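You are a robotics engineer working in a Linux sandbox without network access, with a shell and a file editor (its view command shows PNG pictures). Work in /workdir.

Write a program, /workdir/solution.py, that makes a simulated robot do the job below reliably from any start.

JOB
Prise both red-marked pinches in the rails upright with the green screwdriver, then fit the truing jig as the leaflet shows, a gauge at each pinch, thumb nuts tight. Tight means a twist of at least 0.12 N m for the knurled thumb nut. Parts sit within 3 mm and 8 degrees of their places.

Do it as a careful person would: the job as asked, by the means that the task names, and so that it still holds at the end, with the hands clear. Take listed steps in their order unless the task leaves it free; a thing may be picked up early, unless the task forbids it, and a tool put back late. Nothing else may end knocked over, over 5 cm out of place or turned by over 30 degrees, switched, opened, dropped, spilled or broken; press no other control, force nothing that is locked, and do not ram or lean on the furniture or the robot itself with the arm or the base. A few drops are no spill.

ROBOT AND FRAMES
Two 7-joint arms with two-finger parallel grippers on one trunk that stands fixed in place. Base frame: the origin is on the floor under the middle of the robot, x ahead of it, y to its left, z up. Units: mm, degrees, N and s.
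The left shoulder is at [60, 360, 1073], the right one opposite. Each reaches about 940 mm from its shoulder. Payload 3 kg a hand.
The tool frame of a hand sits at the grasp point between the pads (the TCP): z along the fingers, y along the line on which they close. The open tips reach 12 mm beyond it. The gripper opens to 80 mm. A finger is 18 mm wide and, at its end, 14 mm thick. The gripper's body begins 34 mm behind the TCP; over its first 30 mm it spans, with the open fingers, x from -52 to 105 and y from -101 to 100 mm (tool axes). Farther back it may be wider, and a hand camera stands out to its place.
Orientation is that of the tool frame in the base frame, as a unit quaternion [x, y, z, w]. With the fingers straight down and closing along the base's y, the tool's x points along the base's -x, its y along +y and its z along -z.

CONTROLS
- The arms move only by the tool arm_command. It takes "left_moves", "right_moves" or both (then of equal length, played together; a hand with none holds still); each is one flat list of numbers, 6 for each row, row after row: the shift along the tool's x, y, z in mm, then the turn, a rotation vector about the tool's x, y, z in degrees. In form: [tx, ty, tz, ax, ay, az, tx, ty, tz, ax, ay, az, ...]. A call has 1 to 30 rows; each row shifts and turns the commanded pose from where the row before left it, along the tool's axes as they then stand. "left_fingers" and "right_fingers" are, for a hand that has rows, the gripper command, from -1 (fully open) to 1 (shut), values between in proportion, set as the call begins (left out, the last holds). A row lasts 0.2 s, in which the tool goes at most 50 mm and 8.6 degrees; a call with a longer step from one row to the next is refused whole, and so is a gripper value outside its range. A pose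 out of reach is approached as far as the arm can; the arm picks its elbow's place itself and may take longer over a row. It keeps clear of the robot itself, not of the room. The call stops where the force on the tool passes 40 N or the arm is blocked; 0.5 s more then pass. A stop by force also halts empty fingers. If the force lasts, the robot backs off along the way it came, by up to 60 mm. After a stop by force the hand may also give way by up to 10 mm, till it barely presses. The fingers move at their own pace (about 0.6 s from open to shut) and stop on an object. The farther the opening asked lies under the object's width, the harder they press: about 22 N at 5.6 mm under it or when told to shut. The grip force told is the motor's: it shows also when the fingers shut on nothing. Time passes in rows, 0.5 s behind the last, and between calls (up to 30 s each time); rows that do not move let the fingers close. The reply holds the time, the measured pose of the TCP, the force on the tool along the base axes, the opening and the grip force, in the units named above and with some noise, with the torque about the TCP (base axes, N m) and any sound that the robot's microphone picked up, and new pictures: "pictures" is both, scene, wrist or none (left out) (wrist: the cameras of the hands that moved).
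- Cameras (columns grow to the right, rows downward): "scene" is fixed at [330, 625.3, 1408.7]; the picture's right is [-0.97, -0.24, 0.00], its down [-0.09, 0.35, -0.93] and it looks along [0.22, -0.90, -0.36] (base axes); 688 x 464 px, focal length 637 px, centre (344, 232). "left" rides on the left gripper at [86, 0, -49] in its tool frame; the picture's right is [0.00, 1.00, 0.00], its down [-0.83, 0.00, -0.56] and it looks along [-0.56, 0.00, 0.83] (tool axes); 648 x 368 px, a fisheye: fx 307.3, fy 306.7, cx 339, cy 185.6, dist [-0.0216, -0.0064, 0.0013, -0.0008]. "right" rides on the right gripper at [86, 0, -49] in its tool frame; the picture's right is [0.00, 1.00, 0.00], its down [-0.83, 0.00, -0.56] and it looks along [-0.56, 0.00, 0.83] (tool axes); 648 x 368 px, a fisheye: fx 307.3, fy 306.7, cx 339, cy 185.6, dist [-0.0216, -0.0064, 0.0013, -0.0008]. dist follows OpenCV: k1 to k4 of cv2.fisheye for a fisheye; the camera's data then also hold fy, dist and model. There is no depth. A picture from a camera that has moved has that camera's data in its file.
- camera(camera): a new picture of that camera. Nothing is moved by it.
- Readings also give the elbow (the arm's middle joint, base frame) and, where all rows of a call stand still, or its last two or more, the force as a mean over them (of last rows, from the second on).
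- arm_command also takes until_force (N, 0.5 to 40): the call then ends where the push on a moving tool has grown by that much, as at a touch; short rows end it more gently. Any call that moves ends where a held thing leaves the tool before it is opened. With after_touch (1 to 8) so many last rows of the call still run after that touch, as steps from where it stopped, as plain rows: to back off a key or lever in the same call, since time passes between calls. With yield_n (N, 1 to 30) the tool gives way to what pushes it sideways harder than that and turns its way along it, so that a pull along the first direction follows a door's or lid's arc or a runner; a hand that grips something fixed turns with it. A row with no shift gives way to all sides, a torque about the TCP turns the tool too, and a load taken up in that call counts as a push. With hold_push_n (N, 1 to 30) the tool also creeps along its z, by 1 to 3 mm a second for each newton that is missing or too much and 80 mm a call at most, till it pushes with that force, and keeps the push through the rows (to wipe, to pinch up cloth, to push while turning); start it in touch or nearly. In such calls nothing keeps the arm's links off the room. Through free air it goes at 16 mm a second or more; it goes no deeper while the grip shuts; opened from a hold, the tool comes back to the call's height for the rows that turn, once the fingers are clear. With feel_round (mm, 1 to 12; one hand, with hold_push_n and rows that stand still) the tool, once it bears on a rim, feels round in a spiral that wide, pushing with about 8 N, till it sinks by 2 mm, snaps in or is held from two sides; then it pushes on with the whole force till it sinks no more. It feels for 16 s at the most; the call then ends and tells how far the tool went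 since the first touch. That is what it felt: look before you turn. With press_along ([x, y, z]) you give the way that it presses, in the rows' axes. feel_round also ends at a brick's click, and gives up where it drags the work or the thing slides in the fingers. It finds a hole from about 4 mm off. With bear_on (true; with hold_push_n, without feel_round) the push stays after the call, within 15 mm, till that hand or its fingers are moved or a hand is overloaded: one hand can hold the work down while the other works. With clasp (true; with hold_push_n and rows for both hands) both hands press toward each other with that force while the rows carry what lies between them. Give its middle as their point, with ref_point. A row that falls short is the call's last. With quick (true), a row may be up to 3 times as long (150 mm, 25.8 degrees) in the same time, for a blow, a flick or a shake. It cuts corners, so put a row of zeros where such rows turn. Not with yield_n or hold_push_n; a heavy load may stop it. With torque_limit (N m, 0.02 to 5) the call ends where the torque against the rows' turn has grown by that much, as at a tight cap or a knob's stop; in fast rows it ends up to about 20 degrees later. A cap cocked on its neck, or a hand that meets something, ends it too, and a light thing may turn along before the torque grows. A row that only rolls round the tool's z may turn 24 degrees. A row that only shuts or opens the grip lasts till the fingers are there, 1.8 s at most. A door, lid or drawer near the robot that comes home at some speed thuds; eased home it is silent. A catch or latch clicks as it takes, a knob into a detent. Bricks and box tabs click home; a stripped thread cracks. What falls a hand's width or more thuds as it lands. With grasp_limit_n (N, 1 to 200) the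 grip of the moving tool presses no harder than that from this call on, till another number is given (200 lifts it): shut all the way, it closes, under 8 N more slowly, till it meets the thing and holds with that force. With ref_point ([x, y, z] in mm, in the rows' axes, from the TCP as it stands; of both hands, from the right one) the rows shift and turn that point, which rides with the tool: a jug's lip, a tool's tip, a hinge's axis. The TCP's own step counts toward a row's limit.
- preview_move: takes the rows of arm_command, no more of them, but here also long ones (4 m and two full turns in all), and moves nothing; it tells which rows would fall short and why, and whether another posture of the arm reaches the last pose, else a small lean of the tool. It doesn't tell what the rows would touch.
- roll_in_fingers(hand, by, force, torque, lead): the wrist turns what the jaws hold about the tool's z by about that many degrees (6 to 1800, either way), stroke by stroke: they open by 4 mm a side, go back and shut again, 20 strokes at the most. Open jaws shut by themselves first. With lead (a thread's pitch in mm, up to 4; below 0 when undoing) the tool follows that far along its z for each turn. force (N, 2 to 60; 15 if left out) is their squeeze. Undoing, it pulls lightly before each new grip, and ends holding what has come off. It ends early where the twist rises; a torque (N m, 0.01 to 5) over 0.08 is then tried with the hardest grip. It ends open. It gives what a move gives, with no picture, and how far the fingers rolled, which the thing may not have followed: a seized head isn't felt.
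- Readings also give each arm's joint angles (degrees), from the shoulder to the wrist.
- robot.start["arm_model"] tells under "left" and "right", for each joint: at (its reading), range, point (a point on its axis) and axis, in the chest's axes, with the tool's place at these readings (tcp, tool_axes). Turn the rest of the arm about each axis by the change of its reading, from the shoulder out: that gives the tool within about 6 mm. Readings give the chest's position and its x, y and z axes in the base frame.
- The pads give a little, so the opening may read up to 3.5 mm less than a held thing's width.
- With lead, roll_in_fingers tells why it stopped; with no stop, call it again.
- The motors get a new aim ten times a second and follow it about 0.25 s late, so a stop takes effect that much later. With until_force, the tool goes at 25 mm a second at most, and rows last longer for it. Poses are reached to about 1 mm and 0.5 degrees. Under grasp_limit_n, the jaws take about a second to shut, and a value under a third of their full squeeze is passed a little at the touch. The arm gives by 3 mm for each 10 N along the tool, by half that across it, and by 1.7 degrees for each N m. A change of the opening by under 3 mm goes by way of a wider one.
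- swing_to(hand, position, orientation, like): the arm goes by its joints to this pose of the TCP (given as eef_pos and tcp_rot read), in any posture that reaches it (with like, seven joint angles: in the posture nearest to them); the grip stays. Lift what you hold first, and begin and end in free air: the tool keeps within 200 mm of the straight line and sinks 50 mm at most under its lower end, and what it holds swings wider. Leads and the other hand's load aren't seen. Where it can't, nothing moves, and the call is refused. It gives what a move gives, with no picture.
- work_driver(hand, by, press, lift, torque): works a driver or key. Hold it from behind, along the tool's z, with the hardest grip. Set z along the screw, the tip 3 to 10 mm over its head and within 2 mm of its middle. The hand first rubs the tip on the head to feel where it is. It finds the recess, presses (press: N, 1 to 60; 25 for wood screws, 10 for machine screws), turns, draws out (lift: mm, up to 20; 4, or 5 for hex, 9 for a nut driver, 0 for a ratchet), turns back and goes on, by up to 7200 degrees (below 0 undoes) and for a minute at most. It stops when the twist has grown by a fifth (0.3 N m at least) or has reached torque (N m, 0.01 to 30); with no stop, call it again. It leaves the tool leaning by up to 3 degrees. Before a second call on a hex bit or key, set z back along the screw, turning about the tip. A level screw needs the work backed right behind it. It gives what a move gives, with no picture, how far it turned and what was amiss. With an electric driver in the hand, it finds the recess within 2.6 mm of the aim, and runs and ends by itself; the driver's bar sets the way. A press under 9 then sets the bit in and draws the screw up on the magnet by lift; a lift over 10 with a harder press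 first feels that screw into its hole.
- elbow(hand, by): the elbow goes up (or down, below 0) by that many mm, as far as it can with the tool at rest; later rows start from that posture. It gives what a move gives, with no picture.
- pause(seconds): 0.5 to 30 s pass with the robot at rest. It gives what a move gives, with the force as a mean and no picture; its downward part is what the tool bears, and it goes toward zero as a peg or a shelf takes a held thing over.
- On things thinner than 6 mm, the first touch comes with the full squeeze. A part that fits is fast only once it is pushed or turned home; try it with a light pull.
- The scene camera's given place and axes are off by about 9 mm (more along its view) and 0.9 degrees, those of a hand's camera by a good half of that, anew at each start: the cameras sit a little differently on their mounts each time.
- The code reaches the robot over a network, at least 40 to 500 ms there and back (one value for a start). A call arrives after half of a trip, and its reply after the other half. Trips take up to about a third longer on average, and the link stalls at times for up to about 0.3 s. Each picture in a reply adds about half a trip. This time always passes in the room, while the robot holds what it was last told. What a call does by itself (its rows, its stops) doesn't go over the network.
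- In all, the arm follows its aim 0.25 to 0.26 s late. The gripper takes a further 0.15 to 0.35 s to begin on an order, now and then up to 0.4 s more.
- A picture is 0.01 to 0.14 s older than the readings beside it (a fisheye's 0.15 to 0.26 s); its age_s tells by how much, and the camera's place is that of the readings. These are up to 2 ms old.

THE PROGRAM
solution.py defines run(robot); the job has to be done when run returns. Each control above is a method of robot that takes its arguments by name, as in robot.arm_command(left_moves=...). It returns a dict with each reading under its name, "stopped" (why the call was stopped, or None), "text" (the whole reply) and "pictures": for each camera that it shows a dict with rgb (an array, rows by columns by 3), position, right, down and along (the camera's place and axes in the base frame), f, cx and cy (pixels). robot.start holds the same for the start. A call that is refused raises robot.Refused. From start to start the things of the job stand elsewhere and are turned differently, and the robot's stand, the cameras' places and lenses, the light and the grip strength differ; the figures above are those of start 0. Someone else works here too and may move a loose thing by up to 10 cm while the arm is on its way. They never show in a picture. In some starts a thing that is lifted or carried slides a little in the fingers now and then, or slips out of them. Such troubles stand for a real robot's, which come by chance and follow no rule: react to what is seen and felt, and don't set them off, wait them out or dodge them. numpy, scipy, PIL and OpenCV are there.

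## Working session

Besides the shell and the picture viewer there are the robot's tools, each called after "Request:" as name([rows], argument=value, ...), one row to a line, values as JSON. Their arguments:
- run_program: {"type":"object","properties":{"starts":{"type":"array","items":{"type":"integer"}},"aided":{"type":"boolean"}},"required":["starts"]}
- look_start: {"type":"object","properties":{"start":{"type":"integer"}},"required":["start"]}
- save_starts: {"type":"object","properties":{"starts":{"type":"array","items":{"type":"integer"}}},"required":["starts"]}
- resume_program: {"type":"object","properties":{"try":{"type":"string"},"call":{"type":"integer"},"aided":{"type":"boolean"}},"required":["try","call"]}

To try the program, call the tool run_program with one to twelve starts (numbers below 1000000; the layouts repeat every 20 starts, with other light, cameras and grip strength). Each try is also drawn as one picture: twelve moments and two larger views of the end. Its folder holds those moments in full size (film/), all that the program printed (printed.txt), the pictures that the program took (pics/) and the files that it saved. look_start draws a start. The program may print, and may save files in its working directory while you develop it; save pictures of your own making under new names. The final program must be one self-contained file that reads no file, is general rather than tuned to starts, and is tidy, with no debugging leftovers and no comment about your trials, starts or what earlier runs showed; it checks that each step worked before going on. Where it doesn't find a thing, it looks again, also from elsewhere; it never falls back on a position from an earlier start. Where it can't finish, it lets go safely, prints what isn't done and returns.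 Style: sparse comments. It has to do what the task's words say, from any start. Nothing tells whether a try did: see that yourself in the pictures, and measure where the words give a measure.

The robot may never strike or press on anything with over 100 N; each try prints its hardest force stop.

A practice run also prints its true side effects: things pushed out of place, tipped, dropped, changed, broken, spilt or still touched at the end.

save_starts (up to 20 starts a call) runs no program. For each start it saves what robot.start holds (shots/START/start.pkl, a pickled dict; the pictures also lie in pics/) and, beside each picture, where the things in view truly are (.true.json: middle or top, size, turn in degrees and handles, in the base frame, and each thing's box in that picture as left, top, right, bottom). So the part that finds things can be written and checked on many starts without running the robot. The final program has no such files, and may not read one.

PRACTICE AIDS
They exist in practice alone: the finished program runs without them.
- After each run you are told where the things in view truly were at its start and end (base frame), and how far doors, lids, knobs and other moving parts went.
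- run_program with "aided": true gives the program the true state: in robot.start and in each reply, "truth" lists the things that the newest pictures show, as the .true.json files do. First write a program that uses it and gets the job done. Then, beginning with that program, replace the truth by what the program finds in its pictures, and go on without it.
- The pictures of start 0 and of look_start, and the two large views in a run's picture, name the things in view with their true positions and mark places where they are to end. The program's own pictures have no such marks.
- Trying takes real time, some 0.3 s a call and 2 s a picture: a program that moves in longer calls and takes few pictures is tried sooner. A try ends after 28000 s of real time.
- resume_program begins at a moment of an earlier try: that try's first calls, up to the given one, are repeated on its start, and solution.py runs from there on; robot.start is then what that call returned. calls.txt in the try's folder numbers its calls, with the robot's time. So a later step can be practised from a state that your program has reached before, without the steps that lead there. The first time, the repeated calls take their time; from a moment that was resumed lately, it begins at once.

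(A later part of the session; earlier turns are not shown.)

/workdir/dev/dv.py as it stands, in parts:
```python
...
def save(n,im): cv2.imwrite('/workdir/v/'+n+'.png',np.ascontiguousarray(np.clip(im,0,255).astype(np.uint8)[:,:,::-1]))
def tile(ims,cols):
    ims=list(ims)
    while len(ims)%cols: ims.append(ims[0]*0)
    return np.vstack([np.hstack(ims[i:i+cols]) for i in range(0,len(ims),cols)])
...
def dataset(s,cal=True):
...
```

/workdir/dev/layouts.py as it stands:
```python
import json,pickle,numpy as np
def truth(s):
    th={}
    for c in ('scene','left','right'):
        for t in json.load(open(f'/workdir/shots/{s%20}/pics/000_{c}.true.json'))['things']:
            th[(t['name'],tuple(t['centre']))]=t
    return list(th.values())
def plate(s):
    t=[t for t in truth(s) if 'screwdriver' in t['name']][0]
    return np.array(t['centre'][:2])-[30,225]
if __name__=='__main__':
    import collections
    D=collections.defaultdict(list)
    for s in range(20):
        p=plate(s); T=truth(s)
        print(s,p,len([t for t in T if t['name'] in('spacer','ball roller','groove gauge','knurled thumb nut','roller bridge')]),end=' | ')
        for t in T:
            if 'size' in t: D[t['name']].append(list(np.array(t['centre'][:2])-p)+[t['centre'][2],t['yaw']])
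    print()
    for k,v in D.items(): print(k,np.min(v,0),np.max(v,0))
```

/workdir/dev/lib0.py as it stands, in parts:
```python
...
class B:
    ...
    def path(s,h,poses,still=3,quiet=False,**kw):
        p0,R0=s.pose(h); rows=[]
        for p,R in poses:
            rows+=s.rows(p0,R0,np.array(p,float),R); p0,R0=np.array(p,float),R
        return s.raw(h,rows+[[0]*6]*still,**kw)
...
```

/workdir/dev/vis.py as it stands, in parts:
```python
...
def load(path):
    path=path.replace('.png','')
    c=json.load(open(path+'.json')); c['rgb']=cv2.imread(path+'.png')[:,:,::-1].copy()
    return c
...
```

```bash
cd /workdir; cat src/f_shape.py src/g_things.py; cat dev/dv.py
```

```text
# ---------------------------------------------------------------- shapes and their fit to pictures

class Shape:
    """Samples of a thing's edges (point, tangent, two face normals, rounded) and coloured faces."""

    def __init__(self):
        self.lines = np.zeros((0, 13), np.float32)
        self.faces = {}

    def line(self, P, T, A, B, rounded=False):
        rows = np.hstack([*np.broadcast_arrays(P, T, A, B), np.full((len(P), 1), rounded)])
        self.lines = np.vstack([self.lines, rows]).astype(np.float32)

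    def face(self, colour, P, N, weight=1.0):
        rows = np.hstack([*np.broadcast_arrays(P, N), np.full((len(P), 1), weight)])
        self.faces[colour] = np.vstack([self.faces.get(colour, rows[:0]), rows]).astype(np.float32)

    def circle(self, radius, z, up, count, middle=(0, 0), outer=False):
        out = spokes(count)
        self.line(out * radius + [*middle, z], np.cross(Z, out), Z * up, out if outer else Z * up)

    def drum(self, radius, low, high, count, colour):
        out = spokes(count)
        for z, up in ((low, -1), (high, 1)):
            self.circle(radius, z, up, count, outer=True)
        for z in (0.7 * low + 0.3 * high, 0.3 * low + 0.7 * high):
            self.line(out * radius + Z * z, Z, out @ turn(Z, 180 / count), out @ turn(Z, -180 / count), True)
        self.face(colour, out[::2] * radius + Z * (low + high) / 2, out[::2])

    def box(self, low, high, step, colour, hidden=None, paint=None):
        """A box, less its side whose normal is hidden; paint is the spacing of its colour samples."""
        bounds, E = np.array([low, high], float), np.eye(3)
        inner = lambda k, gap: (lambda v: (v[1:] + v[:-1]) / 2)(steps(*bounds[:, k], gap))
        sides = [(k, s, E[k] * (2 * s - 1)) for k in range(3) for s in (0, 1)]
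        sides = [side for side in sides if hidden is None or side[2] @ hidden < 1]
        for (i, s, A), (j, t, B) in itertools.combinations(sides, 2):
            if i != j:
                k = 3 - i - j
                self.line(E[i] * bounds[s, i] + E[j] * bounds[t, j] + np.outer(inner(k, step), E[k]), E[k], A, B)
        for i, s, N in sides:
            self.face(colour, grid(*[[bounds[s, i]] if k == i else inner(k, paint or 2 * step) for k in range(3)]), N)

    def fit(self, p, R, shots, blur=0):
        """For each pose, how well edges and colours agree with the shots, each from 0 to 1."""
        totals = np.zeros((4, len(p)))
        P, T, A, B, rounded = np.split(self.lines, [3, 6, 9, 12], axis=1)
        for shot in shots:
            Q = (shot.eye.R.T @ R).astype(np.float32)
            t = shot.eye.local(p).astype(np.float32)
            eye = -np.einsum('hi,hij->hj', t, Q)
            facing = lambda P, N: eye @ N.T - (P * N).sum(1) > 0
            moved = lambda V: (Q.reshape(-1, 3) @ V.T).reshape(len(p), 3, -1).transpose(0, 2, 1)
            a, b = facing(P, A), facing(P, B)
            h, k = np.nonzero(np.where(rounded.T > 0, a ^ b, a | b))
            points = moved(P)[h, k] + t[h]
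            uv = shot.pixels(points)
            dx, dy = (shot.pixels(points + 0.5 * moved(T)[h, k]) - uv).T
            c, s = sample(shot.edges(blur), uv).T
            length = dx * dx + dy * dy + 1e-9
            weight = np.sqrt(length)
            totals[0] += np.bincount(h, weight * (c * (dy * dy - dx * dx) - 2 * s * dx * dy) / length, len(p))
            totals[1] += np.bincount(h, weight, len(p))
            for colour, rows in self.faces.items():
                h, k = np.nonzero(facing(rows[:, :3], rows[:, 3:6]))
                value = sample(shot.colour(colour), shot.pixels(moved(rows[:, :3])[h, k] + t[h])) / 255
                totals[2] += np.bincount(h, value * rows[k, 6], len(p))
                totals[3] += np.bincount(h, np.maximum(rows[k, 6], 0), len(p))
        return totals[0] / (totals[1] + 1e-6), totals[2] / (totals[3] + 1e-6)

    def score(self, p, R, shots, blur=0):
        parts = [self.fit(p[i:i + 1500], R[i:i + 1500], shots, blur) for i in range(0, len(p), 1500)]
        edge, colour = np.hstack(parts)
        return edge + 0.6 * (colour - 1)

    def refine(self, pose, shots, spread, blurs=(2, 2, 1, 1, 1, 0, 0, 0, 0, 0), count=120):
        """Climbs from the pose to a better one; spread is the first step in x, y, z and their angles."""
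        random = np.random.default_rng(0)
        mean, scatter = np.zeros(6), np.diag(np.square(spread, dtype=float))
        poses = lambda D: (pose.p + D[:, :3], Rotation.from_rotvec(np.radians(D[:, 3:])).as_matrix() @ pose.R)
        for blur in blurs:
            D = random.multivariate_normal(np.zeros(6), scatter, count)
            best = D[np.argsort(-self.score(*poses(mean + D), shots, blur))[:count // 8]]
            mean, scatter = mean + best.mean(0), 0.3 * scatter + 0.7 * best.T @ best / len(best)
        p, R = poses(mean[None])
        return self.score(p, R, shots)[0], Pose(p[0], R[0])

    def search(self, places, turns, shots, spread, tries=3, blur=2):
        """The best fit that grows from any of the places in any of the turns."""
        p, R = np.repeat(places, len(turns), 0), np.tile(turns, (len(places), 1, 1))
        scores = self.score(p, R, shots, blur).reshape(len(places), len(turns))
        starts = [Pose(places[scores[:, k].argmax()], turns[k]) for k in np.argsort(-scores.max(0))[:tries]]
        fits = [self.refine(s, shots, spread, (blur, 2, 1, 1, 0), 80) for s in starts]
        return self.refine(max(fits, key=lambda f: f[0])[1], shots, np.array(spread) / 3, (1, 0, 0, 0, 0, 0))


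def spokes(count):
    a = np.arange(count) * 2 * np.pi / count
    return np.c_[np.cos(a), np.sin(a), np.zeros(count)]


def yaw_turns(angles):
    return np.array([turn(Z, a) for a in angles])


# ---------------------------------------------------------------- the things of the job
# The plate's frame has its origin on top of the plate, midway between the studs, and y along the rails.

MAT = -12.0
RAIL_TOP = 18.0
STUD_TOP = 47.0
STUDS = np.array([[-23.0, 0, 0], [23.0, 0, 0]])
PINCH = 85.0
BOARD = np.array([85.0, 68.0, 19.0])
TRAY = np.array([222.0, 332.0, 14.0])
POST = np.array([20.0, 20.0, 98.0])
DRIVER_LENGTH, SHAFT_LENGTH = 205.0, 90.0


def halo(shape, colour, half, z, gap, step):
    """Samples round a rectangle where its colour should have ended."""
    P = box_points([-half[0] - gap, -half[1] - gap, z], [half[0] + gap, half[1] + gap, z], step)
    shape.face(colour, P[(np.abs(P[:, :2]) > half[:2]).any(1)], Z, -1)


def plate_shape():
    shape = Shape()
    shape.box([-45, -140, MAT], [45, 140, 0], 25, 'blue', -Z, 300)
    shape.faces.clear()
    shape.face('blue', grid([-37, 37], steps(-130, 130, 20), [0]), Z)
    halo(shape, 'blue', np.array([45, 140]), MAT, 14, 30)
    return shape


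def board_shape():
    shape = Shape()
    shape.box(BOARD * [-1, -1, 0], BOARD, 12, 'wood', -Z, 25)
    halo(shape, 'wood', BOARD, BOARD[2], 20, 30)
    return shape


def tray_shape():
    shape = Shape()
    for k, s in itertools.product((0, 1), (-1, 1)):
        out, along = np.eye(3)[k] * s, np.eye(3)[1 - k]
        P = out * TRAY[k] + np.outer(steps(-TRAY[1 - k], TRAY[1 - k], 15), along)
        shape.line(P, along, -out, -out)
        shape.line(P + 8 * out + (TRAY[2] - 2) * Z, along, Z, Z)
        shape.face('green', P + 4 * out + TRAY[2] * Z, Z)
    return shape


def leaflet_sheet(up, across):
    u = grid(up, across)
    return np.c_[u[:, 0] * 193 / 328, u[:, 1], u[:, 0] * 265 / 328]


def leaflet_shape():
    """The sheet on its easel; the origin is the middle of its foot."""
    shape, rise = Shape(), leaflet_sheet([1.0], [0.0])[0]
    front = np.cross(rise, Y)
    shape.line(leaflet_sheet([2.0], steps(-205, 205, 15)), Y, Z, Z)
    shape.line(leaflet_sheet(steps(10, 150, 15), [-210, 210]), rise, front, front)
    shape.face('white', leaflet_sheet([6.0], steps(-200, 200, 20)), front)
    shape.face('white', leaflet_sheet(steps(10, 130, 20), [-205, 205]), front)
    shape.face('white', leaflet_sheet([0.0], steps(-200, 200, 20)) - 12 * X, Z, -1)
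    shape.face('white', leaflet_sheet(steps(0, 40, 8), [-225, 225]), Z, -1)
    return shape


def handle_on(shape, z):
    for low, high in ((45, 70), (70, 105)):
        out = spokes(8) @ turn(Z, 22.5)
        for level in steps(low + 5, high - 5, 10):
            shape.line(out * 15 + Z * (z + level), Z, out @ turn(Z, 22.5), out @ turn(Z, -22.5), True)
    for level in (15, 40, 65, 90, 105):
        shape.face('green', spokes(8) * 11 + Z * (z + level), spokes(8))


def stand_shape():
    """The stand with the screwdriver in it; the origin is on the mat."""
    shape = Shape()
    shape.box(POST * [-1, -1, 0] + 6 * Z, POST, 10, 'wood', -Z)
    handle_on(shape, POST[2])
    return shape


class Kind:
    """A kind of part. Its frame lies in the middle of what the fingers grip, with z up when it is fitted."""

    def __init__(self, name, count, half, colour, hole=0.0):
        self.name, self.count, self.half, self.colour, self.hole = name, count, np.array(half, float), colour, hole
        self.round = half[0] == half[1]
        self.shape = Shape()
        x, y, z = half
        if self.round:
            self.shape.drum(x, -z, z, 24, colour)
            for up in (-1, 1):
                self.shape.circle(hole, z * up, up, 16)
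            self.cloud = drum_points(x, -z, z)
        else:
            self.cloud = box_points(-self.half, self.half, 2.5)

    def paint_ends(self, colour, radius):
        for up in (-1, 1):
            self.shape.face(colour, spokes(12) * radius + Z * up * self.half[2], Z * up)


def make_kinds():
    spacer = Kind('spacer', 4, (10, 10, 4), 'black', 6.25)
    spacer.paint_ends('black', 8.1)

    nut = Kind('thumb nut', 2, (11, 11, 7.5), 'brass', 4.3)
    nut.paint_ends('brass', 7.7)

    roller = Kind('roller', 2, (17.5, 17.5, 5.5), 'steel', 6.25)
    roller.paint_ends('red', 11.8)
    roller.paint_ends('red', 12.2)
    for radius, up in itertools.product((9.2, 14.5), (-1, 1)):
        roller.shape.circle(radius, 5.5 * up, up, 20)

    gauge = Kind('gauge', 2, (20, 8, 7), 'brass')
    gauge.shape.box(-gauge.half, gauge.half, 4, 'brass')
    tongue = Shape()
    tongue.box([-20, -3, -20], [20, 3, -7], 5, 'brass', Z)
    for rows in (tongue.lines[:, 6:9], tongue.lines[:, 9:12], tongue.faces['brass'][:, 3:6]):
        rows[:, 2] -= 1.2
    gauge.shape.lines = np.vstack([gauge.shape.lines, tongue.lines])
    gauge.shape.face('brass', tongue.faces['brass'][:, :3], tongue.faces['brass'][:, 3:6])
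    gauge.cloud = np.vstack([gauge.cloud, box_points([-20, -3, -20], [20, 3, -7], 2.5)])

    bridge = Kind('bridge', 1, (36, 12, 4.5), 'red')
    for up, side in itertools.product((-1, 1), (-1, 1)):
        bridge.shape.line(grid(steps(-27, 27, 4), [12 * side], [4.5 * up]), X, Z * up, Y * side)
        bridge.shape.line(grid([36 * side], [-3, 0, 3], [4.5 * up]), Y, Z * up, X * side)
        bridge.shape.circle(4.4, 4.5 * up, up, 12, (23 * side, 0))
        bridge.shape.face('red', grid([-32, -14, -5, 5, 14, 32], [6 * side], [4.5 * up]), Z * up)
        bridge.shape.face('red', grid(up * np.array([6, 18]), [12 * side], [0]), Y * side)
    return spacer, roller, nut, gauge, bridge


KINDS = SPACER, ROLLER, NUT, GAUGE, BRIDGE = make_kinds()


class Part:
    def __init__(self, kind, pose, score=0.0):
        self.kind, self.pose, self.score, self.fitted = kind, pose, score, False

    def points(self):
        return self.pose(self.kind.cloud)
import sys,pickle,glob,time; sys.path.insert(0,'/workdir/dev')
import numpy as np
np.set_printoptions(suppress=True,linewidth=200,precision=2)
for f in sorted(glob.glob('/workdir/src/[a-y]_*.py')): exec(compile(open(f).read(),f,'exec'),globals())
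MOUNT=np.array([[0,1,0],[-.8266,0,-.5629],[-.5629,0,.8266]]).T
class FakeArm:
    def __init__(s,side): s.side=side; s.mount=np.zeros(6); s.opening=40
def mkshot(d,arm,opening=40):
    R=np.array([d['right'],d['down'],d['along']]).T@MOUNT.T
    arm.tool=Pose(np.array(d['position'])-R@LENS,R); arm.opening=opening
    return Shot(d,arm)
def save(n,im): cv2.imwrite('/workdir/v/'+n+'.png',np.ascontiguousarray(np.clip(im,0,255).astype(np.uint8)[:,:,::-1]))
def tile(ims,cols):
    ims=list(ims)
    while len(ims)%cols: ims.append(ims[0]*0)
    return np.vstack([np.hstack(ims[i:i+cols]) for i in range(0,len(ims),cols)])
def top(shot,frame,x0,x1,y0,y1,z,s,g=0):
    xs=np.arange(x1,x0,-1/s); ys=np.arange(y1,y0,-1/s)
    im=np.clip(shot.plan(shot.rgb,frame,xs,ys,z),0,255).astype(np.uint8)
    if g:
        for x in range(int(np.ceil(x0/g))*g,int(x1)+1,g):
            r=int(round((x1-x)*s)); cv2.line(im,(0,r),(8,r),(0,255,255)); cv2.putText(im,str(x),(9,r+4),0,.35,(0,255,255))
            for y in range(int(np.ceil(y0/g))*g,int(y1)+1,g):
                c=int(round((y1-y)*s)); im[max(r-1,0):r+1,max(c-1,0):c+1]=(0,255,255)
        for y in range(int(np.ceil(y0/g))*g,int(y1)+1,g):
            c=int(round((y1-y)*s)); cv2.putText(im,str(y),(c-12,12),0,.35,(0,255,255))
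    return im
import layouts,os
def dataset(s,cal=True):
    D,T=pickle.load(open(f'/workdir/data/d{s}.pkl','rb'))
    A={h:FakeArm(h) for h in('left','right')}; S=[]
    for t,h,d,tr in D:
        d=dict(d); d['rgb']=cv2.imdecode(d['rgb'],1); x=mkshot(d,A[h],80); x.tag=t; x.truth=tr; S.append(x)
    o=np.r_[layouts.plate(s),972]; f=f'/workdir/data/cal{s}.pkl'
    if not cal: return S,Pose(o),T
    if not os.path.exists(f):
        plate,ok=calibrate([x for x in S if x.tag in('over','cal','sur')],Pose(o))
        print(s,ok,plate.p-o,round(heading(plate.R[:,0]),2),A['left'].mount,A['right'].mount)
        pickle.dump((plate.p,plate.R,A['left'].mount,A['right'].mount),open(f,'wb'))
    p,R,A['left'].mount,A['right'].mount=pickle.load(open(f,'rb'))
    for x in S: x.remount()
    return S,Pose(p-[0,0,.8],R),T
SETS=sorted(int(f.split('/d')[-1][:-4]) for f in glob.glob('/workdir/data/d[0-9]*.pkl'))
```

```bash
cd /workdir; cat dev/collect.py; cat dev/t6.py; cat dev/layouts.py; cat dev/t7.py | head -60; cat truth_tab.py
```

```text
def leaflet_points():
    g=grid(steps(0,1,.025),steps(-210,210,8)); return np.c_[g[:,0]*193-96.5,g[:,1],g[:,0]*265]
def view_pose(aim,yaw,pitch,roll,dist):
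    R=turn(Z,yaw)@turn(X,roll)@turn(Y,pitch)@DOWN
    return Pose(aim-R@(GAZE*dist+LENS),R)
def eye_pose(eye,yaw,pitch):
    R=turn(Z,yaw)@turn(Y,pitch)@DOWN
    return Pose(eye-R@LENS,R)
def run(robot):
    import pickle
    A={h:Arm(robot,h) for h in('left','right')}
    T=robot.start['truth']
    get=lambda n:[t for t in T if n in t['name']]
    sd=np.array(get('screwdriver')[0]['centre']); o=np.r_[sd[:2]-[30,225],972]
    lf=get('leaflet')[0]
    pts=np.vstack([flat_pose(*lf['centre'][:2],960,lf['yaw']+90)(leaflet_points()),drum_points(17,1058,1175,6)+[sd[0],sd[1],0],box_points([-20,-20,960],[20,20,1058],8)+[sd[0],sd[1],0],box_points([-30,-8,0],[30,8,48],8)+o])
    def clear(poses,m=15): return all(min(hand_room(p,80,pts,1000))>m and p.p[2]>1012 for p in poses)
    def travel(a,goal):
        s=a.tool
        for z in (None,1100,1150,1200,1270):
            st=[goal] if z is None else [s.shifted(Z*max(0,z-s.p[2])),goal.shifted(Z*max(0,z-goal.p[2])),goal]
            if clear(a.through(st,step=20,degrees=6),10) and a.reaches(st):
                r=a.follow(st,still=3,opening=80)
                if r: print('STOP',r)
                return True
        print('no way',a.side,goal.p.round()); return False
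    data=[]
    def snap(a,tag):
        r=robot.camera(camera=a.side); d=dict(r['pictures'][a.side]); d['rgb']=cv2.imencode('.png',d['rgb'])[1]
        data.append((tag,a.side,d,r.get('truth')))
    def look(a,tag,g):
        ok=a.strain(g)<1 and clear([g]) and travel(a,g)
        if ok: snap(a,tag)
        else: print('skip',a.side,tag,(g.p-o).round(),round(a.strain(g),2),np.round(hand_room(g,80,pts,1000)))
    park=lambda a:travel(a,Pose([330,430*a.sign,1300],DOWN))
    for h,y in(('right',-260),('left',130)):
        look(A[h],'over',Pose([430,y,1300],turn(Y,15)@DOWN))
        if h=='right': park(A[h])
    parts=[t for t in T if t['name'] in('spacer','ball roller','groove gauge','knurled thumb nut','roller bridge')]
    for h in A:
        a=A[h]; s=a.sign
        for x,y,yaw,pitch,roll,dist in [(30, 80, 30, -10, 0, 200), (-60, 120, 0, 10, -25, 260), (-60, -80, -60, -10, -25, 230), (-60, 0, -150, -20, 0, 200), (-30, 120, -150, 45, 0, 230), (-60, -120, -200, 34, 25, 230)]:
            look(a,'cal',view_pose(o+[x,y*s,0],yaw*s,pitch,roll*s,dist))
        for x,y in ([(60,50),(-70,10),(-90,130),(-70,250)] if s>0 else [(-80,-90),(60,-70),(50,-200),(-90,-230),(-60,-340),(60,-330),(170,-310)]):
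            look(a,'sur',eye_pose(o+[x,y,210],-180*s,34))
        if s>0:
            for x,y in((-120,225),(-60,110),(-60,340)): look(a,'sd',eye_pose(o+[x,y,300],math.degrees(math.atan2(225-y,30-x)),-10))
        for t in sorted(parts,key=lambda t:-t['centre'][1]):
            c=np.array(t['centre'])
            if (c[1]-o[1]>30)!=(s>0): continue
            now=a.split(a.tool)[0][6]; opts=[]
            for yaw in range(-240,241,30):
                for d in(150,175,200,240):
                    V=[eye_pose(c+turn(Z,yaw)@np.array(v)*d,yaw,20) for v in([.05,.5,.87],[.05,-.5,.87],[-.5,0,.87])]
                    if abs(a.split(V[0])[0][6]-yaw)<20 and max(a.strain(v) for v in V)<.8 and clear(V): opts.append((abs(yaw-now)/4+d,V)); break
            if not opts: print('no views',t); continue
            for v in min(opts,key=lambda x:x[0])[1]: look(a,('close',t['name'],t['centre']),v)
        park(a)
    pickle.dump((data,T),open('data.pkl','wb'))
from dv import *
def draw(shot,shape,pose,im=None):
    im=shot.rgb.copy() if im is None else im
    L=shape.lines; eye=pose.local(shot.eye.p); a=((eye-L[:,:3])*L[:,6:9]).sum(1)>0; b=((eye-L[:,:3])*L[:,9:12]).sum(1)>0
    v=np.where(L[:,12]>0,a^b,a|b); return shot.project(pose(L[v,:3]))
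def crop(shot,shape,pose,size=104,k=2,centre=None):
    u=shot.project(pose.p if centre is None else centre); im=cv2.resize(cv2.getRectSubPix(shot.rgb,(size,size),tuple(map(float,u))),None,fx=k,fy=k,interpolation=cv2.INTER_CUBIC)
    im=(255*(im/255.)**.7).astype(np.uint8)
    for q in draw(shot,shape,pose): 
        c=((q-u+(size-1)/2+.5)*k-.5); cv2.circle(im,(int(c[0]*16),int(c[1]*16)),12,(0,255,255),-1,cv2.LINE_AA,4)
    return np.rot90(im,2)
if __name__=='__main__':
  ims=[]
  for s in SETS:
    S,o,T=dataset(s,False); V=[x for x in S if x.tag=='over']; t=time.time()
    sc,plate=plate_shape().search(grid(steps(300,750,15),steps(-300,250,15),[930,970,1010]),yaw_turns([-30,-15,0,15,30]),V,[8,8,15,0,0,6])
    t1=time.time()-t
    sl,lf=leaflet_shape().search(plate(grid(steps(50,230,8),steps(-150,150,12),[MAT])),plate.R@yaw_turns([-20,-10,-5,0,5,10,20]),V,[6,10,0,0,0,3])
    ss,st=stand_shape().search(plate(grid(steps(-140,300,8),steps(-350,320,8),[MAT])),plate.R[None],V,[5,5,0,0,0,5])
    g=lambda n:[t for t in T+S[0].truth+S[1].truth if n in t['name']][0]
    tl=g('leaflet')
    print(s,'plate',round(sc,2),plate.p-o.p,round(heading(plate.R[:,0]),1),'leaf',round(sl,2),lf([96.5,0,0])[:2]-tl['centre'][:2],round(heading(lf.R[:,0])-90-tl['yaw'],1),'stand',round(ss,2),st.p-o([30,225,-12]),round(t1,1),round(time.time()-t,1))
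    S,plate,T=dataset(s); V=[x for x in S if x.tag in('over','sur','cal')]; t=time.time()
    W=[x for x in S if x.tag in('over','sur')]
    sl,lf=leaflet_shape().refine(Pose([*lf.p[:2],plate.p[2]+MAT],lf.R),W,[4,4,0,0,0,1])
    ss,st=stand_shape().refine(Pose([*st.p[:2],plate.p[2]+MAT],st.R),[x for x in S if x.tag=='sd'],[4,4,0,0,0,3])
    sb,bd=board_shape().search(plate(grid(steps(-80,220,10),steps(-300,250,10),[MAT])),plate.R@yaw_turns([-20,-10,0,10,20]),S[:1],[5,5,0,0,0,4])
    sb,bd=board_shape().refine(bd,[x for x in W if x.shows(bd.p)],[2,2,0,0,0,1])
    sy,ty=tray_shape().search(plate(grid(steps(0,160,5),steps(-100,60,5),[MAT])),plate.R[None],S[:2],[3,3,0,0,0,1])
    sy,ty=tray_shape().refine(ty,W,[2,2,0,0,0,.3])
    tb=g('board')
    print('   leaf',round(sl,2),lf([96.5,0,0])[:2]-tl['centre'][:2],round(heading(lf.R[:,0])-90-tl['yaw'],1),'stand',round(ss,2),st.p-o([30,225,-12]),round(heading(st.R[:,0]),1),'board',round(sb,2),bd.p[:2]-tb['centre'][:2],round(heading(bd.R[:,0])-90-tb['yaw'],1),'tray',round(sy,2),plate.local(ty.p)[:2],round(heading(ty.R[:,0]),1),round(time.time()-t,1))
    if s in(20,23): ims+=[crop(x,stand_shape(),st,280,1.5,st.p+100*Z) for x in S if x.tag=='sd']
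  save('a',tile(ims,3))
import json,pickle,numpy as np
def truth(s):
    th={}
    for c in ('scene','left','right'):
        for t in json.load(open(f'/workdir/shots/{s%20}/pics/000_{c}.true.json'))['things']:
            th[(t['name'],tuple(t['centre']))]=t
    return list(th.values())
def plate(s):
    t=[t for t in truth(s) if 'screwdriver' in t['name']][0]
    return np.array(t['centre'][:2])-[30,225]
if __name__=='__main__':
    import collections
    D=collections.defaultdict(list)
    for s in range(20):
        p=plate(s); T=truth(s)
        print(s,p,len([t for t in T if t['name'] in('spacer','ball roller','groove gauge','knurled thumb nut','roller bridge')]),end=' | ')
        for t in T:
            if 'size' in t: D[t['name']].append(list(np.array(t['centre'][:2])-p)+[t['centre'][2],t['yaw']])
    print()
    for k,v in D.items(): print(k,np.min(v,0),np.max(v,0))
from dv import *
DS=[dataset(s) for s in (20,23,31)]
def best(make,vals,pose_of,views):
    sc=[np.mean([make(v).fit(pose_of(d).p[None],pose_of(d).R[None],views(d))[0][0] for d in DS]) for v in vals]
    i=np.argsort(sc)[::-1][:3]; return [(np.array(vals[k]).tolist(),round(float(sc[k]),2)) for k in i]
st=lambda d:d[1]@Pose([30,225,MAT]); sd=lambda d:[x for x in d[0] if x.tag=='sd']
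def post(v):
    s=Shape(); s.box([-v[0],-v[0],8],[v[0],v[0],v[1]],8,'wood',-Z); return s
print('post',best(post,grid(np.arange(15,21,.5),np.arange(92,104.)),st,sd))
def base(v):
    s=Shape(); s.box([-v[0],-v[0],0],[v[0],v[0],v[1]],8,'wood',-Z); return s
print('base',best(base,grid(np.arange(26,34,.5),np.arange(2,9.)),st,sd))
for z in range(104,216,8):
    def ring(r):
        s=Shape(); out=spokes(8)@turn(Z,22.5); s.line(out*r+Z*z,Z,out@turn(Z,22.5),out@turn(Z,-22.5),True); return s
    print(z,best(ring,np.arange(7,17,.5),st,sd)[0],end=' ')
def topf(v):
    s=Shape(); s.circle(v[0],v[1],1,8); return s
print('\ntop',best(topf,grid(np.arange(7,16,.5),np.arange(200,218.)),st,sd))
def part(name,f,vals):
    out=[]
    for S,plate,T in DS:
        for t in T:
            if name in t['name'] and t['tilt'] in(0,180):
                V=[x for x in S if x.tag[0]=='close' and x.tag[2]==t['centre']]
                if not V: continue
                k={'spacer':SPACER,'roller':ROLLER,'nut':NUT,'gauge':GAUGE,'bridge':BRIDGE}[name.split()[-1]]
                c=np.array(t['centre'])+(6.5*Z if k is GAUGE else 0)
                sc,p=k.shape.refine(Pose(c,turn(Z,t['yaw']+(90 if k is BRIDGE else 0))),V,[1,1,1,0,0,0 if k.round else 1])
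                out.append([f(v).fit(p.p[None],p.R[None],V)[0][0] for v in vals])
    m=np.mean(out,0); return m
def circ(z):
    def f(r):
        s=Shape(); s.circle(r,z,1,24); return s
    return f
rs=np.arange(3,19,.25)
for n,z in(('spacer',4),('ball roller',5.5),('nut',7.5)):
    m=part(n,circ(z),rs); print(n,[(float(rs[i]),round(float(m[i]),2)) for i in range(1,len(rs)-1) if m[i]>max(m[i-1],m[i+1],.15)])
def holes(v):
    s=Shape(); s.circle(v[0],4.5,1,12,(v[1],0)); s.circle(v[0],4.5,1,12,(-v[1],0)); return s
G=grid(np.arange(3.5,6,.25),np.arange(22,24.1,.25)); m=part('bridge',holes,G); print('bridge holes',G[m.argmax()],m.max())
def body(v):
    s=Shape(); s.box([-v[0],-v[1],v[2]],[v[0],v[1],7],4,'brass'); return s
G=grid([19.5,20,20.5],[7.5,8,8.5],np.arange(-10,-4,.5)); m=part('gauge',body,G); print('gauge',G[m.argmax()],m.max())
import json,pickle,glob
for s in range(20):
    th={}
    for c in ('scene','left','right'):
        for t in json.load(open(f'shots/{s}/pics/000_{c}.true.json'))['things']:
            th[(t['name'],tuple(t['centre']))]=t
    d=pickle.load(open(f'shots/{s}/start.pkl','rb'))
    print('---',s,d['left_eef_pos'],d['right_eef_pos'],d['chest position'],d['pictures']['scene']['position'])
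    for k,t in sorted(th.items()):
        print('  ',t['name'][:14].ljust(14),[int(x) for x in t['centre']],t.get('yaw',''),t.get('tilt',''),t.get('pivot',''),t.get('axis',''),t.get('now',''))
```

```bash
cd /workdir; ls shots | head -30; ls shots/0; python3 -c "
import json;d=json.load(open('shots/0/pics/000_scene.true.json')) if __import__('os').path.exists('shots/0/pics/000_scene.true.json') else None
print(json.dumps(d)[:5000])"; ls -R shots/0; ls runs/013_start20 runs/013_start20/pics | head -40; cat runs/013_start20/printed.txt | head -30
```

```text
0
1
10
11
12
13
14
15
16
17
18
19
2
3
4
5
6
7
8
9
pics
start.pkl
{"time_s": 0.0, "things": [{"name": "groove gauge", "centre": [630.0, -203.0, 979.0], "size": [40.0, 16.0, 27.0], "yaw": -90.0, "tilt": 0, "foot_top_z": [966.0, 993.0], "box": [272, 273, 291, 293]}, {"name": "groove gauge", "centre": [630.0, -273.0, 979.0], "size": [40.0, 16.0, 27.0], "yaw": -90.0, "tilt": 0, "foot_top_z": [966.0, 993.0], "box": [287, 256, 304, 274]}, {"name": "spacer", "centre": [507.0, -335.0, 964.0], "size": [20.0, 20.0, 8.0], "yaw": -8.0, "tilt": 0, "foot_top_z": [960.0, 968.0], "box": [372, 266, 384, 271]}, {"name": "spacer", "centre": [622.0, -327.0, 964.0], "size": [20.0, 20.0, 8.0], "yaw": -18.0, "tilt": 0, "foot_top_z": [960.0, 968.0]}, {"name": "ball roller", "centre": [564.0, -50.0, 979.0], "size": [35.0, 35.0, 11.0], "yaw": -6.0, "tilt": 5, "foot_top_z": [972.0, 986.0], "box": [278, 333, 305, 355]}, {"name": "ball roller", "centre": [552.0, -149.0, 973.0], "size": [35.0, 35.0, 11.0], "yaw": -148.0, "tilt": 29, "foot_top_z": [957.0, 990.0], "box": [309, 308, 334, 319]}, {"name": "spacer", "centre": [624.0, -61.0, 976.0], "size": [20.0, 20.0, 8.0], "yaw": -53.0, "tilt": 0, "foot_top_z": [972.0, 980.0], "box": [242, 329, 258,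 342]}, {"name": "spacer", "centre": [492.0, -183.0, 983.0], "size": [20.0, 20.0, 8.0], "yaw": 177.0, "tilt": 0, "foot_top_z": [979.0, 987.0], "box": [361, 297, 375, 308]}, {"name": "roller bridge", "centre": [500.0, 1.0, 964.0], "size": [24.0, 72.0, 9.0], "yaw": 147.0, "tilt": 0, "foot_top_z": [960.0, 969.0], "box": [302, 367, 355, 402]}, {"name": "knurled thumb nut", "centre": [470.0, -235.0, 971.0], "size": [22.0, 22.0, 15.0], "yaw": -50.0, "tilt": 90, "foot_top_z": [955.0, 986.0], "box": [382, 289, 397, 304]}, {"name": "knurled thumb nut", "centre": [547.0, -338.0, 967.0], "size": [22.0, 22.0, 15.0], "yaw": -14.0, "tilt": 0, "foot_top_z": [960.0, 975.0], "box": [348, 259, 361, 268]}, {"name": "green flat screwdriver", "centre": [620.0, 225.0, 1070.0], "size": [205.0, 28.0, 28.0], "yaw": 47.0, "tilt": 90, "foot_top_z": [968.0, 1173.0], "box": [94, 290, 142, 412]}, {"name": "near pinched rail", "centre": [588.0, 85.0, 982.0], "moves": "turns", "axis": [0.0, 1.0, 0.0], "pivot": [586.0, 85.0, 975.0], "now": 18.0, "shut_open": [-2.0, 24.0], "box": [223, 388, 237, 407]}, {"name": "far pinched rail", "centre": [592.0, -85.0, 982.0], "moves": "turns", "axis": [0.0, -1.0, 0.0], "pivot": [594.0, -85.0, 975.0], "now": 18.0, "shut_open": [-2.0, 24.0], "box": [275, 317, 285, 333]}, {"name": "jig parts board", "centre": [568.0, -238.0, 972.0], "size": [136.0, 170.0, 25.0], "yaw": -90.0, "tilt": 0, "foot_top_z": [960.0, 985.0], "box": [260, 259, 389, 321]}, {"name": "jig leaflet", "centre": [785.0, -20.0, 1093.0], "size": [420.0, 193.0, 265.0], "yaw": -90.0, "tilt": 0, "foot_top_z": [960.0, 1225.0], "box": [0, 111, 252, 464]}]}
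shots/0:
pics
start.pkl

shots/0/pics:
000_left.json
000_left.png
000_left.true.json
000_right.json
000_right.png
000_right.true.json
000_scene.json
000_scene.png
000_scene.true.json
runs/013_start20:
calls.txt
data.pkl
film
film.png
pics
printed.txt
solution.py

runs/013_start20/pics:
000_left.json
000_left.png
000_right.json
000_right.png
000_scene.json
000_scene.png
003_right.json
003_right.png
009_left.json
009_left.png
013_left.json
013_left.png
016_left.json
016_left.png
020_left.json
020_left.png
023_left.json
023_left.png
027_left.json
027_left.png
031_left.json
031_left.png
034_left.json
034_left.png
038_left.json
038_left.png
041_left.json
041_left.png
045_left.json
045_left.png
```

View /workdir/start0/pics/000_scene.png

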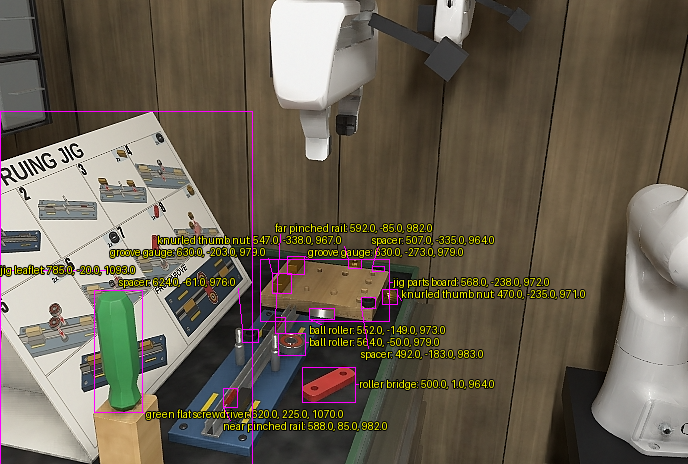

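```bash
cd /workdir/dev; cat > t8.py <<'E'
from layouts import *
ab={'spacer':'S','ball roller':'R','groove gauge':'G','knurled thumb nut':'N','roller bridge':'B'}
for s in range(20):
    p=plate(s); T=truth(s); b=[t for t in T if 'board' in t['name']][0]
    print(s,p.astype(int),'bd',(np.array(b['centre'][:2])-p).astype(int),int(b['yaw']+90),' '.join('%s(%d,%d,%d%s%s)'%(ab[t['name']],t['centre'][0]-p[0],t['centre'][1]-p[1],t['centre'][2]-960,' t%d'%t['tilt'] if t['tilt'] else '',' y%d'%t['yaw'] if ab[t['name']] in 'GB' else '') for t in sorted(T,key=lambda t:t['name']) if t['name'] in ab))
E
python3 t8.py
cat > t9.py <<'E'
from dv import *
S,plate,T=dataset(20)
print([ (x.tag if isinstance(x.tag,str) else x.tag[1][:6]) for x in S])
save('a',tile([np.rot90(x.rgb,2) if x.tag=='over' else x.rgb for x in S if x.tag in('over','sur')][:9],3))
E
python3 t9.py
```

```text
0 [590   0] bd [ -22 -238] 0 R(-26,-50,19 t5) R(-38,-149,13 t29) G(40,-203,19 y-90) G(40,-273,19 y-90) N(-120,-235,11 t90) N(-43,-338,7) B(-90,1,4 y147) S(-83,-335,4) S(32,-327,4) S(34,-61,16) S(-98,-183,23)
1 [540   0] bd [ -37 -245] 1 R(-138,-287,20 t18) R(47,-334,10 t17) G(24,-209,19 y-89) G(25,-279,19 y-89) N(8,-155,11 t90) N(-15,-280,26) B(-99,111,4 y169) S(-81,-58,4 t180) S(-93,-7,4) S(-79,-124,4) S(-111,-335,4 t180)
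2 [ 590 -100] bd [ -34 -262] 1 R(31,70,17) R(-88,34,5) G(27,-226,19 y-89) G(100,-322,13 y-43) N(-28,-257,26) N(-12,-297,26) B(-83,129,4 y-121) S(-81,-64,4) S(64,-28,4) S(-129,-126,4) S(8,-339,4)
3 [440   0] bd [ -22 -238] 0 R(-65,103,5) R(27,39,19 t5) G(40,-203,19 y-90) G(23,-324,13 y-14) N(-64,-144,7) N(-37,-319,7) B(-35,244,4 y5) S(-125,142,4) S(-101,23,4) S(74,-199,4) S(-117,-314,4)
4 [540   0] bd [ -37 -245] 1 R(-114,125,5) R(-92,-14,5) G(24,-209,19 y-89) G(25,-279,19 y-89) N(26,-135,19) N(-15,-280,26) B(-77,219,4 y161) S(40,-322,4 t180) S(127,-292,4) S(-65,-96,4) S(-125,-117,4)
5 [590   0] bd [ -22 -238] 0 R(-118,-123,5) R(-135,-319,12 t26) G(40,-203,19 y-90) G(96,-328,13 y-111) N(-20,-174,26) N(0,-341,7) B(-71,237,4 y100) S(-129,-183,4) S(81,-85,4 t180) S(118,-267,4) S(-46,-337,4)
6 [440   0] bd [ -22 -238] 0 R(60,-100,12 t23) R(59,-41,12 t23) G(40,-203,19 y-90) G(151,-302,13 y89) N(0,-203,26) N(91,-337,7) B(-63,227,4 y-54) S(-72,156,4) S(-60,-141,4) S(-92,-342,4) S(83,-263,4)
7 [490 -50] bd [ -36 -259] -3 R(-71,24,5) R(122,-293,5) G(72,-140,13 y108) G(25,-297,19 y-93) N(-59,-82,11 t90) N(-77,-290,26) B(-74,234,4 y6) S(-112,-26,4) S(-88,-173,4) S(22,85,16) S(-125,-332,4)
8 [540   0] bd [ -22 -238] 0 R(-82,41,5) R(63,-143,5) G(76,-216,13 y95) G(40,-273,19 y-90) N(-19,-119,21 t9) N(-38,-297,26) B(-116,205,4 y-31) S(-132,-106,4) S(-31,13,16) S(26,-26,16) S(105,-280,4)
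9 [540   0] bd [ -22 -238] 0 R(-117,52,5) R(-110,-93,5) G(40,-203,19 y-90) G(195,-276,13 y-166) N(-23,-157,7) N(14,-326,7) B(-81,104,4 y105) S(63,-156,4 t180) S(-30,46,16) S(-123,-157,4) S(73,-76,4)
10 [540   0] bd [ -14 -238] -3 R(-69,-110,5) R(57,-86,12 t26) G(50,-206,19 y-93) G(46,-276,19 y-93) N(-23,-232,26) N(10,-319,7) B(-95,-11,4 y-170) S(-111,-205,4) S(113,-266,4) S(25,-27,16) S(70,-332,4 t180)
11 [540 -50] bd [ -22 -238] 0 R(-110,62,5) R(114,-300,5) G(40,-203,19 y-90) G(40,-273,19 y-90) N(-116,-186,11 t90) N(-71,-333,11 t90) B(-87,113,4 y122) S(-34,-102,16) S(-31,73,16) S(31,-92,16) S(-118,-145,4)
12 [540   0] bd [ -33 -229] -1 R(-129,-225,17 t90) R(-62,-75,5) G(30,-195,19 y-91) G(114,-270,13 y104) N(-17,-149,17 t23) N(10,-342,12 t34) B(-106,65,4 y-13) S(118,-329,4) S(44,-332,4 t180) S(-67,-280,23) S(-127,-120,4)
13 [ 540 -100] bd [ -22 -238] 0 R(84,-270,5) R(40,20,17) G(66,-127,13 y-81) G(40,-273,19 y-90) N(-24,-155,7) N(-62,-272,26) B(-53,197,4 y-4) S(-20,-103,18 t9) S(-131,32,4) S(-90,18,4) S(-75,-324,4)
14 [490   0] bd [ -22 -238] 0 R(-116,-113,5) R(-125,-221,10 t18) G(76,-154,8 t90 y125) G(72,-326,13 y-56) N(-40,-174,26) N(12,-335,7) B(-117,121,4 y6) S(74,-13,4) S(112,-275,4) S(-31,-92,16) S(17,15,18 t11)
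15 [490 -50] bd [ -31 -247] -6 R(-62,-133,11 t21) R(-124,-29,5) G(64,-135,13 y52) G(154,-265,13 y-24) N(-51,-246,26) N(-13,-284,26) B(-60,213,4 y19) S(78,-261,4) S(-67,-82,4) S(-123,-98,4) S(-102,26,4)
16 [540   0] bd [ -22 -238] 0 R(41,-133,17) R(-104,-105,5) G(40,-203,19 y-90) G(94,-321,13 y-121) N(7,-246,26) N(24,-328,7) B(-64,284,4 y-77) S(59,-264,23) S(-125,-206,4) S(23,64,16) S(-17,-153,4)
17 [440   0] bd [ -22 -238] 0 R(-81,-331,5) R(-53,-84,14 t31) G(160,-271,13 y-4) G(103,-312,13 y-73) N(31,-125,19) N(22,-333,7) B(-59,172,4 y-83) S(-85,65,4) S(46,-258,23) S(18,43,18 t10) S(19,-16,18 t9)
18 [440 -50] bd [ -22 -238] 0 R(-84,118,5) R(0,-334,5) G(56,-144,13 y70) G(84,-329,13 y-22) N(-41,-248,26) N(0,-273,26) B(-52,266,4 y27) S(140,-278,4) S(-30,-61,16) S(87,-234,9 t90) S(-119,-137,4)
19 [490 -50] bd [ -22 -238] 0 R(-9,-146,18 t114) R(-105,-68,5) G(40,-203,19 y-90) G(40,-332,13 y-67) N(-43,-249,26) N(-124,-294,7 t180) B(-81,207,4 y8) S(74,-190,4) S(-65,-62,4 t180) S(106,-288,4) S(-25,-21,16)
['over', 'over', 'cal', 'cal', 'cal', 'cal', 'cal', 'cal', 'sur', 'sur', 'sur', 'sur', 'sd', 'sd', 'sd', 'cal', 'cal', 'cal', 'cal', 'cal', 'cal', 'sur', 'sur', 'sur', 'sur', 'sur', 'sur', 'sur', 'roller', 'roller', 'roller', 'ball r', 'ball r', 'ball r', 'spacer', 'spacer', 'spacer', 'ball r', 'ball r', 'ball r', 'spacer', 'spacer', 'spacer', 'groove', 'groove', 'groove', 'knurle', 'knurle', 'knurle', 'groove', 'groove', 'groove', 'spacer', 'spacer', 'spacer', 'spacer', 'spacer', 'spacer', 'knurle', 'knurle', 'knurle']
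```

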